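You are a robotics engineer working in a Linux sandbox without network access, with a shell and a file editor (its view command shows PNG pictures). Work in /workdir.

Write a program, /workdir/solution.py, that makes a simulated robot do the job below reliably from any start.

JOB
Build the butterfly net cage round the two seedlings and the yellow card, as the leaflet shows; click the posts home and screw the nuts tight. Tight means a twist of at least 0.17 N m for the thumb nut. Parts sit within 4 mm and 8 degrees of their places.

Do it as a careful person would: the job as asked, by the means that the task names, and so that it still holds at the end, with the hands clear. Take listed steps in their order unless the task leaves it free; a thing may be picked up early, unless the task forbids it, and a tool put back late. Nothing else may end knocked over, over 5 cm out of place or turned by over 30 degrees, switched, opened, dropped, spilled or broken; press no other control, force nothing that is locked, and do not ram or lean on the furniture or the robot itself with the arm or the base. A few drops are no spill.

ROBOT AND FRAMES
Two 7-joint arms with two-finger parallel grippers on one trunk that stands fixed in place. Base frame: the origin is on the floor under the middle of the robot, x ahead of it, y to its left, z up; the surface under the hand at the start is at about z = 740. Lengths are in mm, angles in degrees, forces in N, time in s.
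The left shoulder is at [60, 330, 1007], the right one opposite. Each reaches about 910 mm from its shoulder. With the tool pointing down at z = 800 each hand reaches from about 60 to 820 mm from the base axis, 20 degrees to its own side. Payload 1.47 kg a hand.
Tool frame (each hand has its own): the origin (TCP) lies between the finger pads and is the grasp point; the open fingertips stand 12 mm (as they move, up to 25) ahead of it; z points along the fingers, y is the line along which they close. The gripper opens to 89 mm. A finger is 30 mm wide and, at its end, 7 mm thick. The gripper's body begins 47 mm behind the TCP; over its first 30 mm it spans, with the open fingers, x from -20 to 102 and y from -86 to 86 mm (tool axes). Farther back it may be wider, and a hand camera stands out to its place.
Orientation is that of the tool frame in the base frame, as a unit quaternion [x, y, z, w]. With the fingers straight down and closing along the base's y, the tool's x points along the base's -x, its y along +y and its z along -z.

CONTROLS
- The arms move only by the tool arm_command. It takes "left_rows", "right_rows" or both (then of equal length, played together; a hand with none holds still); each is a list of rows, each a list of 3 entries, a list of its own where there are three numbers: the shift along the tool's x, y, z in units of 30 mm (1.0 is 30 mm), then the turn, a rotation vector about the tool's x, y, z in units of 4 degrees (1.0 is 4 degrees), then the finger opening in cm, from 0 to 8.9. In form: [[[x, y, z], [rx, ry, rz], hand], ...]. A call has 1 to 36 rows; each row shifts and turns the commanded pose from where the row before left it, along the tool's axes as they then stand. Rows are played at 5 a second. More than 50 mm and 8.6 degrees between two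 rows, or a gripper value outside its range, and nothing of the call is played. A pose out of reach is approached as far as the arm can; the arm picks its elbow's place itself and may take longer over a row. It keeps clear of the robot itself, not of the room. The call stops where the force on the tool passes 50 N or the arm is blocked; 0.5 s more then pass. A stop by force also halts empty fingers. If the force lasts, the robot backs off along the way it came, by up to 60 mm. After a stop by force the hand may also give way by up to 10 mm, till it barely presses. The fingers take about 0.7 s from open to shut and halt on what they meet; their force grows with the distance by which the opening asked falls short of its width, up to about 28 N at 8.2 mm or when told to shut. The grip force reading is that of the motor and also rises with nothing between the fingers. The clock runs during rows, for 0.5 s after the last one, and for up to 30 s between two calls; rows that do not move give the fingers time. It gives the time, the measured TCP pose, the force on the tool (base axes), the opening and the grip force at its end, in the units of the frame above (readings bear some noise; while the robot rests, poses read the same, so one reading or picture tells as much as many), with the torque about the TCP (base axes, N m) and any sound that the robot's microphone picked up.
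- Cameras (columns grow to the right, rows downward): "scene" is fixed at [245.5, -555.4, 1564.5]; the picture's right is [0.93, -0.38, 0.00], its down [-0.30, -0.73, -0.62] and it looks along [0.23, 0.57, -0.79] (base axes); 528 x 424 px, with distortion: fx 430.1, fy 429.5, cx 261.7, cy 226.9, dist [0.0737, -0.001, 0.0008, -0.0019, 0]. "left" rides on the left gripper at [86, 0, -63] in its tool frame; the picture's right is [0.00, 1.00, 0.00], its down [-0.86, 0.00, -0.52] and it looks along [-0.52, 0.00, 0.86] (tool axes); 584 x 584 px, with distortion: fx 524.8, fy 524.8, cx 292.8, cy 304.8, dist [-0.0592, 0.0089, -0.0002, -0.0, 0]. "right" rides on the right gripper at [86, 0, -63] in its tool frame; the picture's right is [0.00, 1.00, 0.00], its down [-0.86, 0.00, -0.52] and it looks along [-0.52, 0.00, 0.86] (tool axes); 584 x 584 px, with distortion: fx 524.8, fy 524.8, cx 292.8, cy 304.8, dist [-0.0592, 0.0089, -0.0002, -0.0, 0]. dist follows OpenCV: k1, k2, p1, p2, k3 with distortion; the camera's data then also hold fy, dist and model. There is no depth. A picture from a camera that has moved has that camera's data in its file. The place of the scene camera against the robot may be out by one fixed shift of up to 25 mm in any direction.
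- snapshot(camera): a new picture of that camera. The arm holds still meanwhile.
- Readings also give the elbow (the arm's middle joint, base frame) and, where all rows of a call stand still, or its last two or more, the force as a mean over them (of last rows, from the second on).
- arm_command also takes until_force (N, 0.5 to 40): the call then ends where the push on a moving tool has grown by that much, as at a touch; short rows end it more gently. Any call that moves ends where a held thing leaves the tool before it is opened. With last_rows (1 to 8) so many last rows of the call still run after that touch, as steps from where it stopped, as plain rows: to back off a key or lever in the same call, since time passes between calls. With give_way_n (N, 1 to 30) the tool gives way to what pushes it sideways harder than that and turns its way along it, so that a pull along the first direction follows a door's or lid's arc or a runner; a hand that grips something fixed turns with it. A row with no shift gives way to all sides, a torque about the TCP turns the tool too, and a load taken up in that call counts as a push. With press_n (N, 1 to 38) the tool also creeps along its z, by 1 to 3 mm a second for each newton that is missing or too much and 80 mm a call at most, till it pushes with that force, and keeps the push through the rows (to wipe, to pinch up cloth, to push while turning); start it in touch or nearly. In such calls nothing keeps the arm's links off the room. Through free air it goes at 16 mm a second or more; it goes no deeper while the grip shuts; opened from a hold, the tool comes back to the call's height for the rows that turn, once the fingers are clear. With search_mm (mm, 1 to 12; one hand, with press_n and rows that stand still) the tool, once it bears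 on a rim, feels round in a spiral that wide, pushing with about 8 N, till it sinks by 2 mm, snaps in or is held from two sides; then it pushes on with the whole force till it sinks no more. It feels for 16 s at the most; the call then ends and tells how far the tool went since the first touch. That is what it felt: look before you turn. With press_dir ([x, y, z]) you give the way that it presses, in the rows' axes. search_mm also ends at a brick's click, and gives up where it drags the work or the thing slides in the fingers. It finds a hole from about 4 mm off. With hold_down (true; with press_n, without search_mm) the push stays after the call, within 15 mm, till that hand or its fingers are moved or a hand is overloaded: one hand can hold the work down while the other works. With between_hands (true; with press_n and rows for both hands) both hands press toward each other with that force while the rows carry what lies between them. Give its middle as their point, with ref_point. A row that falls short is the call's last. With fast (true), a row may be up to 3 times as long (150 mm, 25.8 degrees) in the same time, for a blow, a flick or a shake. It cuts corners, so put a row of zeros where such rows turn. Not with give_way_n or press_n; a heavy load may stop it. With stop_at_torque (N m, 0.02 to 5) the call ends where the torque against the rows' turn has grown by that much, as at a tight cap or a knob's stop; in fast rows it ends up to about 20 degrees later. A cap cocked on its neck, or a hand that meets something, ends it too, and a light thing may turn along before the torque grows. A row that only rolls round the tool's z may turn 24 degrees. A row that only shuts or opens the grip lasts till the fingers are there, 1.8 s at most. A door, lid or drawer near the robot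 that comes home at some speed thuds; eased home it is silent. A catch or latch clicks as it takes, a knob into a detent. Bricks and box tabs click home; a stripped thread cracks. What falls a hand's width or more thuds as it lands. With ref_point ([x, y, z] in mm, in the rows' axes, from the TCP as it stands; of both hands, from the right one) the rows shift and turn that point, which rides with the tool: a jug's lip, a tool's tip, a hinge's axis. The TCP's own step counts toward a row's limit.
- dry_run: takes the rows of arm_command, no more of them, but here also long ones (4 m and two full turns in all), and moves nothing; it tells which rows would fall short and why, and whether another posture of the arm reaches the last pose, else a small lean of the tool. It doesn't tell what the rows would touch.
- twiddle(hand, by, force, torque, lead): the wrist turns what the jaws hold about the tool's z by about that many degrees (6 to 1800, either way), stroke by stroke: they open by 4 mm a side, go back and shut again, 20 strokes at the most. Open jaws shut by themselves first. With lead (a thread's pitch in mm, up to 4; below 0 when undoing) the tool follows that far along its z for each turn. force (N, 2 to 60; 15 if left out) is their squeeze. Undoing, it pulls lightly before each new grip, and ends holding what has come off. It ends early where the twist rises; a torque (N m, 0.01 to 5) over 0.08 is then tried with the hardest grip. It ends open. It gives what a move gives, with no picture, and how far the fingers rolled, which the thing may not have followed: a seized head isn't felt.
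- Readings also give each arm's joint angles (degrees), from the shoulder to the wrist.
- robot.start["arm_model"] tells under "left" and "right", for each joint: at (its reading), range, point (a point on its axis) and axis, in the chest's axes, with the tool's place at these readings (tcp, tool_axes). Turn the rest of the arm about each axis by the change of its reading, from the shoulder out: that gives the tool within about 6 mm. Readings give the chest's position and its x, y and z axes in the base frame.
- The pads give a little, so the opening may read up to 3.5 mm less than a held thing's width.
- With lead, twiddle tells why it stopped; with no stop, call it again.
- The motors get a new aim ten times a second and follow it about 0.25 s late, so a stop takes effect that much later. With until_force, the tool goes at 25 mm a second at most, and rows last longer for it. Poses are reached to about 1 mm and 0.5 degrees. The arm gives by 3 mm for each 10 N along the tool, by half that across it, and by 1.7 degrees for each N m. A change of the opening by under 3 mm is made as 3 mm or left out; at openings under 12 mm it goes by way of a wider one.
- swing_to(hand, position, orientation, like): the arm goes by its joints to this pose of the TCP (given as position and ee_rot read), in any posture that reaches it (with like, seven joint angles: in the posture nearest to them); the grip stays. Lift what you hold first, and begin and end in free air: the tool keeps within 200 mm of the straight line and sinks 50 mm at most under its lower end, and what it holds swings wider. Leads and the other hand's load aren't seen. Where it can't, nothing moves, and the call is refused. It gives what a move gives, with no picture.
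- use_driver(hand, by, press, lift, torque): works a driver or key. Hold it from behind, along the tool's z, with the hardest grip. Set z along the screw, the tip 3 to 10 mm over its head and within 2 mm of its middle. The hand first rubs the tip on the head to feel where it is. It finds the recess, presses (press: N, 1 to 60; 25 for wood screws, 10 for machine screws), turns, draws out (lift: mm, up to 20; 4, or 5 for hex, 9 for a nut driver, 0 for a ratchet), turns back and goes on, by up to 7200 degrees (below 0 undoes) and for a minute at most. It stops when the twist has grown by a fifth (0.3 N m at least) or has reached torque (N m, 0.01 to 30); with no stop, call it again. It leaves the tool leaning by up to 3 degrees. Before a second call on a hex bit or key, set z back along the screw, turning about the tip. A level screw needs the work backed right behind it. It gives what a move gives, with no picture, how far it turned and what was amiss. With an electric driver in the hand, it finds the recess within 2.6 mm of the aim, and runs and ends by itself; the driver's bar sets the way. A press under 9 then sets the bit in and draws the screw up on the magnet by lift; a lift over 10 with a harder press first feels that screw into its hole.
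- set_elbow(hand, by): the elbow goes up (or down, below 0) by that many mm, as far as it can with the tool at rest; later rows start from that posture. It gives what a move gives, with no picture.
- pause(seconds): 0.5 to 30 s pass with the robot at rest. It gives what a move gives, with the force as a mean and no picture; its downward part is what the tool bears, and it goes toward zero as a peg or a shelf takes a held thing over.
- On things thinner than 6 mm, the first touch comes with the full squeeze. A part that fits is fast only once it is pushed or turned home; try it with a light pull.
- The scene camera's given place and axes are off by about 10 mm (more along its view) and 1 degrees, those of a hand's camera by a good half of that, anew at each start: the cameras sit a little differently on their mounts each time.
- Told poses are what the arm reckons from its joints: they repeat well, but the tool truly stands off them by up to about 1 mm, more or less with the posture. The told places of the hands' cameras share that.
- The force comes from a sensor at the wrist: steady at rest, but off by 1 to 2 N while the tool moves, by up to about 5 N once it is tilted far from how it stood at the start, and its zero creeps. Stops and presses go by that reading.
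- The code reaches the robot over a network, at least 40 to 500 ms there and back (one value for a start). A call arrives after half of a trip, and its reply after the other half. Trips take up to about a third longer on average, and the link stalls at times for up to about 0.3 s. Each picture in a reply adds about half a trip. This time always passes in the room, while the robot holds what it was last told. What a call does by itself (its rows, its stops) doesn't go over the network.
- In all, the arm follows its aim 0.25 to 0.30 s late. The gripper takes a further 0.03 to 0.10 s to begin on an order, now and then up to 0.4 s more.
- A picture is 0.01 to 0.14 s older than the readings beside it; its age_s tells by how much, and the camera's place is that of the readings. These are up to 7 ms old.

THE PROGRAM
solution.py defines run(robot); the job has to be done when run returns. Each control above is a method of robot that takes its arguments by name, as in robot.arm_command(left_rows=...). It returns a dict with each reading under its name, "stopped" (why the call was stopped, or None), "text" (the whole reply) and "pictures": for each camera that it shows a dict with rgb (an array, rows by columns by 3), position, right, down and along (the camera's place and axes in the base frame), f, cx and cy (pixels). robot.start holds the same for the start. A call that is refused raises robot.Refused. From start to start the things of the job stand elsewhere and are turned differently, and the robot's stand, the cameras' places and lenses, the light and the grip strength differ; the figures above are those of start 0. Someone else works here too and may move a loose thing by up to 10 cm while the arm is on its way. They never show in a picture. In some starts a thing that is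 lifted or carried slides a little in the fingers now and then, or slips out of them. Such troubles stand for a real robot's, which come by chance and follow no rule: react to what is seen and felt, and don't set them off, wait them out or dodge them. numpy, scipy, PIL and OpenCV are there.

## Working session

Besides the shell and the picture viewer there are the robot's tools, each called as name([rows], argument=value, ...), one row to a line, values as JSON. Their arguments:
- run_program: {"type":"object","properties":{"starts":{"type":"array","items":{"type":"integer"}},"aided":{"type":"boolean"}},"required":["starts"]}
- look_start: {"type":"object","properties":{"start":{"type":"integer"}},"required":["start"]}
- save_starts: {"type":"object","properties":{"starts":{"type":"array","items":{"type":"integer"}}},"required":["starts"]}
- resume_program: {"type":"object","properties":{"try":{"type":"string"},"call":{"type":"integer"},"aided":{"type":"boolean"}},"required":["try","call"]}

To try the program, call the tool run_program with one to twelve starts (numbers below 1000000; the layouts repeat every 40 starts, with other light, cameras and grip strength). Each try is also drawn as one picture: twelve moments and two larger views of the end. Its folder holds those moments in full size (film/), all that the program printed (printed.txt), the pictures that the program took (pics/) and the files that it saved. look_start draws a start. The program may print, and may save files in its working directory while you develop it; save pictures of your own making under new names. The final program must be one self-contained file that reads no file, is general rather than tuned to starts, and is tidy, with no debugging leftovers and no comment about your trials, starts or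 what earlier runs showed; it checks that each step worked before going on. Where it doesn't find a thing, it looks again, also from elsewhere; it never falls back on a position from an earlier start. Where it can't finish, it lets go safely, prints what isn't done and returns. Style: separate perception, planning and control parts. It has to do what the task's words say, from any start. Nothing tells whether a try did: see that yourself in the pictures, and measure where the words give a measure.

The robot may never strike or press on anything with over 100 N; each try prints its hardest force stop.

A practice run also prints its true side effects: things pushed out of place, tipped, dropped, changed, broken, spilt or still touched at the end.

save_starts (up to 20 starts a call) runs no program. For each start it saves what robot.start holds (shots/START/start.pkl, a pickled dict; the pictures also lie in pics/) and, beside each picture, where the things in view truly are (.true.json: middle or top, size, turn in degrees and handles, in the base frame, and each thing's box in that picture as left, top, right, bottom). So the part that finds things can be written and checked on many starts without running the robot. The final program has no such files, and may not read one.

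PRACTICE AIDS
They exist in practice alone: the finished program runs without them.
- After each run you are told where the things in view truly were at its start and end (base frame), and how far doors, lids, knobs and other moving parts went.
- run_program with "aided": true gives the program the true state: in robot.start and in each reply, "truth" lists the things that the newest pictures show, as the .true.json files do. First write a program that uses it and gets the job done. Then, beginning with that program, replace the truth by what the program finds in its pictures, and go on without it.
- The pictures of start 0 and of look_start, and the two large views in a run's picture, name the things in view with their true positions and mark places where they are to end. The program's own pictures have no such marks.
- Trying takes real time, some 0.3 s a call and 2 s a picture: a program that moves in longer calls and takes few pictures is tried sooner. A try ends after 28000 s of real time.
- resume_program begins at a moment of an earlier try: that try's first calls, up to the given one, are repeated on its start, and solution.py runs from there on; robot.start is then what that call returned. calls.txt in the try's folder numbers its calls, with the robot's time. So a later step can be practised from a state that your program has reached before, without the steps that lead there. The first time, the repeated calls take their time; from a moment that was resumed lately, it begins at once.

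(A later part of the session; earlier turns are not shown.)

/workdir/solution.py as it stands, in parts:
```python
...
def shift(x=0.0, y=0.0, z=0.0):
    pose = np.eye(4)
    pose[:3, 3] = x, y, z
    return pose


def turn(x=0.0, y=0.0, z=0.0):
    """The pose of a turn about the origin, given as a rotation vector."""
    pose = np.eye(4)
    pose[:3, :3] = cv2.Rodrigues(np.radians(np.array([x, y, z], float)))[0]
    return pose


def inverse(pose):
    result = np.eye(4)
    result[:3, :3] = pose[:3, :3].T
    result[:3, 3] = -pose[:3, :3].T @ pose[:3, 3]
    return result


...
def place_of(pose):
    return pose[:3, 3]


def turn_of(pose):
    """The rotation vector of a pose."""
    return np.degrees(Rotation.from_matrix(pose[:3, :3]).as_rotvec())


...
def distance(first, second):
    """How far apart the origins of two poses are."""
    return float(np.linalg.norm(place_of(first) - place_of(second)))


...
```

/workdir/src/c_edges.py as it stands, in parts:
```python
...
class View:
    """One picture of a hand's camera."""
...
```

```bash
cd /workdir && cat lib1.py | head -150; ls runs/018_start48; head -c 1500 runs/018_start48/calls.txt
```

```text
import numpy as np, cv2, time
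from scipy.spatial.transform import Rotation as Rot
DOWN=np.array([[-1.,0,0],[0,1,0],[0,0,-1]])
def rv(v): return Rot.from_rotvec(np.radians(np.asarray(v,float))).as_matrix()
def Rz(a): return rv([0,0,a])
def Ry(a): return rv([0,a,0])
def Rx(a): return rv([a,0,0])
def vec(R): return np.degrees(Rot.from_matrix(R).as_rotvec())
def att(yaw,lean=0): return Rz(yaw)@Ry(-lean)@DOWN
CAM=np.array([86.,0,-63]); ALONG=np.array([-0.5155,0,0.8569])
def split(R):
    z=R[:,2]; ax=np.cross([0,0,-1.],z); s=np.linalg.norm(ax)
    sw=ax/s*np.degrees(np.arctan2(s,-z[2])) if s>1e-9 else np.zeros(3)
    M=rv(-sw)@R@DOWN.T
    return np.degrees(np.arctan2(M[1,0],M[0,0])),sw
class H:
    def __init__(s,rig,name):
        s.rig=rig; s.name=name; s.side=1 if name=='left' else -1
        s.sync(); s.g=rig.last[name+'_grip_width']
    def meas(s): return np.array(s.rig.last[s.name+'_position'],float),Rot.from_quat(s.rig.last[s.name+'_ee_rot']).as_matrix()
    def sync(s): s.p,s.R=s.meas()
    def wind(s,p,R):
        yaw,sw=split(R); az=np.degrees(np.arctan2(p[1]-330*s.side,p[0]-60))
        return az+(yaw-az)%360,sw
    def rows(s,p,R,step,ang):
        y0,s0=s.wind(s.p,s.R); y1,s1=s.wind(p,R)
        if np.linalg.norm(vec(s.R.T@R))<20: y1=y0+(y1-y0+180)%360-180
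        n=int(max(1,np.ceil(np.linalg.norm(p-s.p)/step),np.ceil(np.hypot(y1-y0,np.linalg.norm(s1-s0))/ang)))
        out=[];p0=s.p.copy()
        for i in range(1,n+1):
            t=i/n; q=p0+(p-p0)*t; Q=rv(s0+(s1-s0)*t)@Rz(y0+(y1-y0)*t)@DOWN
            out.append([list(s.R.T@(q-s.p)/30),list(vec(s.R.T@Q)/4),s.g/10]); s.p,s.R=q,Q
        return out
    def show(s,tag):
        L=s.rig.last;h=s.name;p,R=s.meas()
        extra=[l for l in L['text'].split('\n') if not l.startswith(('left_','right_','t:','chest','left joints','right joints','truth'))]
        print(tag,h[0],p,'F',L[h+'_force'],'M',L[h+'_moment'],'w',L[h+'_grip_width'],L[h+'_grip_force'],'t',L['t'],' | '.join(extra).replace('the commanded pose now lies on the row\'s line, as far along as the tool got','').replace('the force on the tool changed by as much as was asked','felt')[:330])
    def go(s,p=None,R=None,g=None,step=45,ang=7.5,hold=0,tag=None,**kw):
        if g is not None: s.g=g
        rows=s.rows(np.array(p,float) if p is not None else s.p,s.R if R is None else R,step,ang)+[[[0,0,0],[0,0,0],s.g/10]]*hold
        for i in range(0,len(rows),36):
            L=s.rig.last=s.rig.r.arm_command(**{s.name+'_rows':rows[i:i+36]},**kw)
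            if L['stopped'] and kw.get('until_force') and not tag: s.sync(); break
            if L['stopped'] or 'out of reach' in L['text'] or kw.get('press_n'):
                s.sync(); tag=tag or 'STOP'; break
        else:
            p,R=s.meas()
            if hold and np.linalg.norm(L[s.name+"_force"])<3 and (np.linalg.norm(p-s.p)>2.5 or np.linalg.norm(vec(R@s.R.T))>0.6):
                print('   resync',np.round(p-s.p,1),np.round(vec(R@s.R.T),1)); s.sync()
        if tag: s.show(tag)
        return L
    def by(s,d,**kw): return s.go(s.p+np.array(d,float),**kw)
    def snap(s,name=None):
        r=s.rig.r.snapshot(camera=s.name); s.rig.last={**s.rig.last,**r}; pic=r['pictures'][s.name]
        if name: cv2.imwrite(name+'.png',pic['rgb'][:,:,::-1])
        return pic
    def look(s,target,dist,R,name=None):
        s.go(np.array(target)-R@ALONG*dist-R@CAM,R,hold=1); return s.snap(name)
class Rig:
    def __init__(s,robot):
        s.r=robot; s.last=robot.start; s.L=H(s,'left'); s.R=H(s,'right')
        rows={}
        for h in (s.L,s.R):
            j=s.last[h.name+'_joint angles'][6]*(-1 if h.side>0 else 1)
            j=s.last[h.name+'_joint angles'][6]; a=-j*(1 if h.side<0 else -1)
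            rows[h.name+'_rows']=[[[0,0,0],[0,0,a/4/10],8.9]]*10+[[[0,0,0],[0,0,0],8.9]]*2
        s.last={**s.last,**robot.arm_command(**rows)}; s.L.sync(); s.R.sync(); print(s.last['left_joint angles'],s.last['right_joint angles'])
    def truth(s,name):
        t=s.last['truth']; t=t['things'] if isinstance(t,dict) else t
        print('   truth',name,[(x['centre'],x['yaw'],x['tilt']) for x in t if name in x['name']])
def things(g,name):
    t=g.last['truth']; t=t['things'] if isinstance(t,dict) else t
    return [x for x in t if name in x['name']]
def base(g):
    P=np.array([x['centre'][:2] for x in things(g,'post')]); c=P.mean(0); d=P-c
    n=np.sign(d)*[60,95]; a=np.degrees(np.arctan2(np.sum(n[:,0]*d[:,1]-n[:,1]*d[:,0]),np.sum(n*d)))
    print('   base',len(P),c,round(a,2)); return np.array([*c,0]),a
calls.txt
data.pkl
film
film.png
pics
printed.txt
solution.py
1 3.0 s arm_command
2 5.9 s arm_command
3 8.6 s arm_command
4 8.7 s snapshot
5 10.8 s arm_command
6 10.9 s snapshot
7 12.9 s arm_command
8 13.1 s snapshot
9 15.0 s arm_command
10 15.1 s snapshot
11 17.1 s arm_command
12 17.2 s snapshot
13 19.6 s arm_command
14 19.7 s snapshot
15 24.6 s arm_command
16 24.8 s snapshot
17 31.5 s arm_command
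18 31.6 s snapshot
19 38.6 s arm_command
20 38.7 s snapshot
21 42.9 s arm_command
22 43.0 s snapshot
23 47.1 s arm_command
24 47.2 s snapshot
25 51.8 s arm_command
26 51.9 s snapshot
27 55.4 s arm_command
28 58.3 s arm_command
29 58.4 s snapshot
30 61.4 s arm_command
31 61.5 s snapshot
32 63.4 s arm_command
33 63.6 s snapshot
34 65.5 s arm_command
35 65.6 s snapshot
36 67.4 s arm_command
37 67.5 s snapshot
38 69.4 s arm_command
39 69.6 s snapshot
40 71.9 s arm_command
41 72.0 s snapshot
42 75.2 s arm_command
43 75.3 s snapshot
44 82.0 s arm_command
45 82.2 s snapshot
46 89.1 s arm_command
47 89.2 s snapshot
48 93.4 s arm_command
49 93.5 s snapshot
50 97.6 s arm_command
51 97.8 s snapshot
52 102.7 s arm_command
53 102.8 s snapshot
54 105.2 s arm_command
55 105.3 s snapshot
56 108.5 s arm_command
57 108.7 s snapshot
58 113.0 s arm_command
59 113.2 s snapshot
60 115.3 s arm_command
61 115.4 s snapshot
62 118.6 s arm_command
63 118.7 s snapshot
64 123.2 s arm_command
65 123.4 s snapshot
66 126.5 s arm_command
```

```bash
cd /workdir && ls runs/013_start0 runs/012_start0; tail -c 3000 runs/013_start0/printed.txt; echo; tail -c 2500 runs/012_start0/printed.txt; cat cal_all.py
```

```text
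runs/012_start0:
calls.txt
film
film.png
n1.png
n2.png
pics
printed.txt
r0.png
r1.png
r2.png
r3.png
solution.py
under.png
under2.png

runs/013_start0:
calls.txt
film
film.png
pics
printed.txt
solution.py
[0. 0.] told [0. 0.] seen [0. 0.]
[0.   0.25] told [0. 0.] seen [0.01 0.  ]
[0.  0.5] told [0. 0.] seen [0.01 0.01]
[0.   0.75] told [0.52 1.1 ] seen [0.43 0.99]
[0. 1.] told [0.55 1.12] seen [0.43 0.97]
[0.   1.25] told [0.52 1.12] seen [0.44 0.95]
[0.  1.5] told [0.52 1.12] seen [0.43 0.96]
[0.   1.75] told [0.52 1.12] seen [0.43 0.95]
[0.  1.5] told [0.55 1.12] seen [0.43 0.95]
[0.   1.25] told [0.52 1.12] seen [0.44 0.95]
[0. 1.] told [0.52 1.12] seen [0.43 0.95]
[0.   0.75] told [0.52 1.12] seen [0.43 0.95]
[0.  0.5] told [0.52 1.12] seen [0.42 0.95]
[0.   0.25] told [ 0.1  -0.02] seen [ 0.02 -0.01]
[0. 0.] told [ 0.2  -0.05] seen [0.04 0.01]
[0.25 0.  ] told [ 0.2  -0.05] seen [0.04 0.  ]
[0.5 0. ] told [ 0.2  -0.02] seen [0.03 0.02]
[0.75 0.  ] told [ 0.2  -0.02] seen [0.03 0.02]
[1. 0.] told [ 1.29 -0.42] seen [ 0.99 -0.38]
[1.25 0.  ] told [ 1.29 -0.4 ] seen [ 0.98 -0.38]
[1.5 0. ] told [ 1.29 -0.4 ] seen [ 0.99 -0.37]
{'stopped': None, 'text': 'right hand would fall short: row 2, 3, 5 (row 2: the arm is stretched; short by 243.0 mm and 0.0 degrees; another posture of the arm reaches the last pose)', 'right hand would fall short': 'row 2, 3, 5 (row 2: the arm is stretched; short by 243.0 mm and 0.0 degrees; another posture of the arm reaches the last pose)', 'pictures': {}}
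{'stopped': None, 'text': 'every row is in reach', 'every row is in reach': '', 'pictures': {}}

2.6] F [-3.2, 0.4, 3.3] M [0.06, 0.03, 0.02] w 24.8 27.4 t 417.1 
   (np.float64(39.87809583361903), array([0.06864847, 0.14680916, 0.        ])) [110.0, -280.0]
back l [450.2  79.9 901.4] F [0.1, -0.2, 0.1] M [0.04, 0.03, -0.02] w 36.0 0.0 t 421.9 
   truth nut [([441.0, 370.0, 757.0], -46.0, 0), ([348.0, 419.0, 752.0], -12.0, 60), ([394.0, 393.0, 757.0], -23.0, 0), ([449.0, 80.0, 883.0], -49.0, 0)]
   truth base []
turn l [447.8  80.6 900.1] F [-1.0, 0.7, 2.8] M [0.09, -0.01, -0.01] w 24.4 27.8 t 427.8 
   (np.float64(39.98578795973976), array([ 0.03916821, -0.10765531,  0.        ])) [110.0, -280.0]
back l [447.2  81.2 899.5] F [-0.1, -0.6, 0.1] M [0.08, 0.0, -0.01] w 36.0 0.0 t 432.1 
turn l [445.2  80.2 898.5] F [-4.0, 0.7, 4.8] M [0.0, 0.02, 0.02] w 22.8 27.6 t 436.5 
   (np.float64(39.77033022771088), array([-0.15596846,  0.43120693,  0.        ])) [110.0, -280.0]
back l [447.   80.6 897.7] F [-0.1, -0.5, 0.2] M [0.07, 0.0, -0.01] w 36.0 0.1 t 441.3 
   truth nut [([441.0, 370.0, 757.0], -46.0, 0), ([348.0, 419.0, 752.0], -12.0, 60), ([394.0, 393.0, 757.0], -23.0, 0), ([447.0, 81.0, 881.0], 152.0, 0)]
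   truth base []
turn l [446.1  82.1 897.1] F [0.0, 0.2, 0.3] M [0.09, 0.09, 0.01] w 24.0 27.3 t 447.1 stopped in row 13 (left hand): the torque grew by the amount asked; the commanded pose is now the measured one
   (np.float64(63.18498312587366), array([-0.39033859, -0.2400674 , -0.        ])) [90.0, -250.0]
tight l [446.3  82.  897.3] F [0.1, -0.4, 0.2] M [0.06, 0.01, 0.03] w 24.0 27.6 t 448.2 
   59.333430413892906
tight l [446.2  82.  897.2] F [-0.1, -0.4, 0.1] M [0.04, -0.02, 0.02] w 24.0 27.8 t 449.3 
   55.53842538050441
tight l [446.3  82.  897.2] F [0.0, -0.3, 0.2] M [0.05, 0.0, 0.03] w 24.0 27.3 t 450.4 
   51.335750336180816
tight l [446.2  82.1 897.1] F [-0.1, -0.4, 0.3] M [0.08, -0.02, 0.04] w 24.0 27.7 t 451.5 
   47.28500331266155
tight l [446.2  82.1 897. ] F [0.1, -0.5, 0.4] M [0.09, 0.0, 0.04] w 23.6 28.1 t 452.6 
   43.43258094154466
tight l [446.2  82.1 897. ] F [0.2, -0.4, 0.2] M [0.07, 0.02, 0.02] w 23.6 27.7 t 453.6 
   39.40790317278972
tight l [446.2  82.1 896.9] F [0.0, -0.7, 0.3] M [0.12, -0.01, 0.02] w 23.6 28.2 t 454.7 
   35.528646755860585
tight l [446.3  82.1 897.2] F [-0.2, -0.3, 0.2] M [0.02, -0.01, -0.01] w 23.6 28.0 t 455.8 
   31.103449794268062
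   truth nut [([441.0, 370.0, 757.0], -46.0, 0), ([348.0, 419.0, 752.0], -12.0, 60), ([394.0, 393.0, 757.0], -23.0, 0), ([446.0, 82.0, 881.0], -121.0, 0)]
   truth base []
from t1 import *
out={}
for r in RUNS:
    d=data(r); W=views(d); B=shift(*d['base'])@turn(z=90)
    for h in ('left','right'):
        V=[v for v in W if v.hand==h and v.tag in('cal','xcal')]
        v=V[0]; px=v.project(apply(B,[[x,y,0] for x in range(-100,101,10) for y in (-40,-30,30,40)])); v.eye.white=np.median(sample(v.rgb,px),0)/BASE_COLOUR
        def at(x): return [inverse(v.tool@nudge(x[6+6*i:12+6*i])@v.eye.told_mount@nudge(x[:6]))@B for i,v in enumerate(V)]
        x,tr,m,at=cal(V,B); out[r,h]=(v.eye.told_mount@nudge(x[:6]),v.eye.white); print(r,h,x[:12],v.eye.white)
pickle.dump(out,open('cals.pkl','wb'))
```

```bash
cd /workdir && cat > src/f_control.py <<'EOF'


# ======================================================================================
# Control
# ======================================================================================

MOST_ROWS, ROW_SHIFT, ROW_TURN, ROW_ROLL = 36, 45.0, 8.0, 22.0
OPEN = 89.0
GIVE = 0.3                      # how far the arm gives along the tool, for each N


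class Mishap(Exception):
    """A step did not go as planned."""


class Link:
    """The robot and its newest readings."""

    def __init__(self, robot):
        self.robot, self.readings = robot, dict(robot.start)

    def call(self, control, **arguments):
        try:
            reply = getattr(self.robot, control)(**arguments)
        except self.robot.Refused as refusal:
            raise Mishap(f"the robot refused {control}: {refusal}") from refusal
        self.readings.update(reply)
        return reply


def line(start, goal, step=ROW_SHIFT):
    """Poses on the straight line to a goal, a row apart."""
    rotation = turn_of(inverse(start) @ goal)
    count = int(max(distance(start, goal) / step, np.linalg.norm(rotation) / ROW_TURN)) + 1
    return [shift(*((place_of(goal) - place_of(start)) * k / count)) @ start @ turn(*(rotation * k / count))
            for k in range(1, count + 1)]


class Arm:
    def __init__(self, link, side):
        self.link, self.side = link, side
        self.order = OPEN                   # the opening that is asked of the fingers
        self.eye = Eye(link.readings["pictures"][side], self.pose)

    def reading(self, name):
        return np.array(self.link.readings[f"{self.side}_{name}"], float)

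    @property
    def pose(self):
        pose = shift(*self.reading("position"))
        pose[:3, :3] = Rotation.from_quat(self.reading("ee_rot")).as_matrix()
        return pose

    @property
    def opening(self):
        return float(self.reading("grip_width"))

    def look(self):
        picture = self.link.call("snapshot", camera=self.side)["pictures"][self.side]
        return View(picture, self.eye, place_of(self.pose), self.opening)

    def rows(self, steps):
        return [[(place_of(step) / 30).tolist(), (turn_of(step) / 4).tolist(), self.order / 10] for step in steps]

    def steps_to(self, poses):
        return [inverse(before) @ after for before, after in zip([self.pose, *poses], poses)]

    def play(self, steps, rest=0, **options):
        """Play steps in the tool's frame and some rows of rest; returns why they were stopped, or None."""
        rows = self.rows([*steps, *[shift()] * rest])
        for first in range(0, len(rows), MOST_ROWS):
            reply = self.link.call("arm_command", **{f"{self.side}_rows": rows[first:first + MOST_ROWS]}, **options)
            if reply["stopped"]:
                return reply["stopped"]
        return None

    def follow(self, poses, rest=1):
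        """Go through free air along poses."""
        dense = [pose for before, after in zip([self.pose, *poses], poses) for pose in line(before, after)]
        stopped = self.play(self.steps_to(dense), rest)
        if stopped or distance(self.pose, poses[-1]) > 10:
            raise Mishap(f"the {self.side} arm did not get there: {stopped or 'out of reach'}")

    def reaches(self, poses):
        """Whether the robot says that the arm can follow some poses."""
        picked = [poses[int(k)] for k in np.unique(np.rint(np.linspace(0, len(poses) - 1, MOST_ROWS)))]
        reply = self.link.robot.dry_run(**{f"{self.side}_rows": self.rows(self.steps_to(picked))})
        return "every row is in reach" in reply["text"]

    def settle(self, goal, within=0.45):
        """Work off what the arm misses of a pose close by."""
        for _ in range(5):
            if distance(self.pose, goal) < within and np.linalg.norm(turn_of(inverse(self.pose) @ goal)) < 0.3:
                return
            self.follow([goal])

    def feel_to(self, goal, force, step=4.0):
        """Go straight to a pose, slowly; returns whether something stopped the tool on its way."""
        return bool(self.play(self.steps_to(line(self.pose, goal, step)), rest=1, until_force=force))

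    def rise(self, by):
        self.follow([shift(z=by) @ self.pose])

    def set_fingers(self, opening):
        self.order = opening
        self.play([], rest=2)

    def press(self, force, rows=10, **options):
        """Push straight down with a force, and give way to what pushes from the side."""
        self.play([], rows, press_n=force, press_dir=(-self.pose[2, :3]).tolist(), **options)
        return self.link.readings["text"]

    def unload(self):
        self.press(1, give_way_n=1)


def unwind_wrists(arms):
    """Roll both wrists to the middle of their range."""
    rows = {}
    for arm in arms:
        roll = arm.reading("joint angles")[6] * (1 if arm.side == "left" else -1)
        rows[f"{arm.side}_rows"] = arm.rows([turn(z=roll / 10)] * 10 + [shift()] * 2)
    arms[0].link.call("arm_command", **rows)
EOF
grep -n "press_n" -r runs/0{06,07,08,09,10,11,12}_start0/solution.py | cut -c1-260 | head -20; grep -h -i -E "heard|sank|search|snap" runs/0{06,07,08,09,10,11,12}_start0/printed.txt | cut -c1-420 | head -14
```

```text
runs/007_start0/solution.py:43:            if L['stopped'] or 'out of reach' in L['text'] or kw.get('press_n'):
runs/007_start0/solution.py:84:        R.go(hold=5,press_n=f,tag='press%d'%f)
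runs/008_start0/solution.py:43:            if L['stopped'] or 'out of reach' in L['text'] or kw.get('press_n'):
runs/008_start0/solution.py:69:    R.go(hold=12,press_n=27,give_way_n=1.5,tag='press gw')
runs/008_start0/solution.py:73:    R.go(hold=2,press_n=10,search_mm=4,tag='search')
runs/008_start0/solution.py:80:    R.go(hold=2,press_n=26,search_mm=4,tag='search')
runs/009_start0/solution.py:43:            if L['stopped'] or 'out of reach' in L['text'] or kw.get('press_n'):
runs/009_start0/solution.py:69:    R.go(hold=12,press_n=36,give_way_n=1.5,tag='press gw')
runs/010_start0/solution.py:43:            if L['stopped'] or 'out of reach' in L['text'] or kw.get('press_n'):
runs/010_start0/solution.py:76:    R.go(hold=12,press_n=36,give_way_n=1.5,tag='press gw')
runs/010_start0/solution.py:77:    R.go(hold=10,press_n=1,give_way_n=1.0,tag='unload')
runs/011_start0/solution.py:43:            if L['stopped'] or 'out of reach' in L['text'] or kw.get('press_n'):
runs/011_start0/solution.py:76:        L.go(hold=5,press_n=4,give_way_n=1,tag='press'); g.truth('nut')
runs/011_start0/solution.py:78:            L.rig.last=L.rig.r.arm_command(left_rows=[[[0,0,0],[0,0,-5 if k==0 else 5],0]]*(3 if k==0 else 2),press_n=4,stop_at_torque=0.3); L.sync(); L.show('turn'); print(split(L.R)[0],g.last["left joints allow a turn about the
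runs/012_start0/solution.py:43:            if L['stopped'] or 'out of reach' in L['text'] or kw.get('press_n'):
runs/012_start0/solution.py:79:        L.go(hold=2,press_n=5,search_mm=4,tag='search')
runs/012_start0/solution.py:91:    L.go(hold=6,press_n=4,give_way_n=1,tag='press'); g.truth('nut')
runs/012_start0/solution.py:93:        g.last=robot.arm_command(left_rows=[[[0,0,0],[0,0,5],0]]*13,press_n=3,give_way_n=2,stop_at_torque=0.1); L.sync(); L.show('turn'); print('  ',split(L.R),g.last["left joints allow a turn about the tool's z of"])
press26 r [ 575.4 -114.6  863.5] F [-7.8, -3.8, 25.1] M [-0.18, 0.45, 0.12] w 22.0 27.1 t 112.2 heard: snap
press gw r [575.   75.  862.7] F [-0.1, -0.5, 26.5] M [-0.02, 0.02, -0.01] w 22.0 27.7 t 144.3 heard: snap
search r [452.1  72.3 848.6] F [-0.8, -1.5, 0.5] M [0.18, -0.28, -0.01] w 22.0 27.9 t 168.0 the right tool went since the first touch: [-0.7, -0.9, -0.7] | heard: snap | stopped in row 3 (right hand): it sank and bears again, or is held from two sides; the commanded pose is now the measured one
search r [ 452.8 -112.6  863.6] F [-0.5, 0.0, 2.2] M [-0.03, 0.0, 0.0] w 22.0 27.7 t 212.2 the right tool went since the first touch: [-3.5, 3.1, -11.1] | stopped in row 3 (right hand): it sank and bears again, or is held from two sides; the commanded pose is now the measured one
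press gw r [ 453.3 -112.8  892.9] F [-0.3, -0.3, 36.2] M [-0.06, 0.08, 0.01] w 10.0 2.0 t 222.4 heard: snap
press gw r [ 451.8 -112.8  893.1] F [0.3, 0.4, 34.0] M [0.0, 0.09, 0.02] w 11.6 0.8 t 221.8 heard: snap
```

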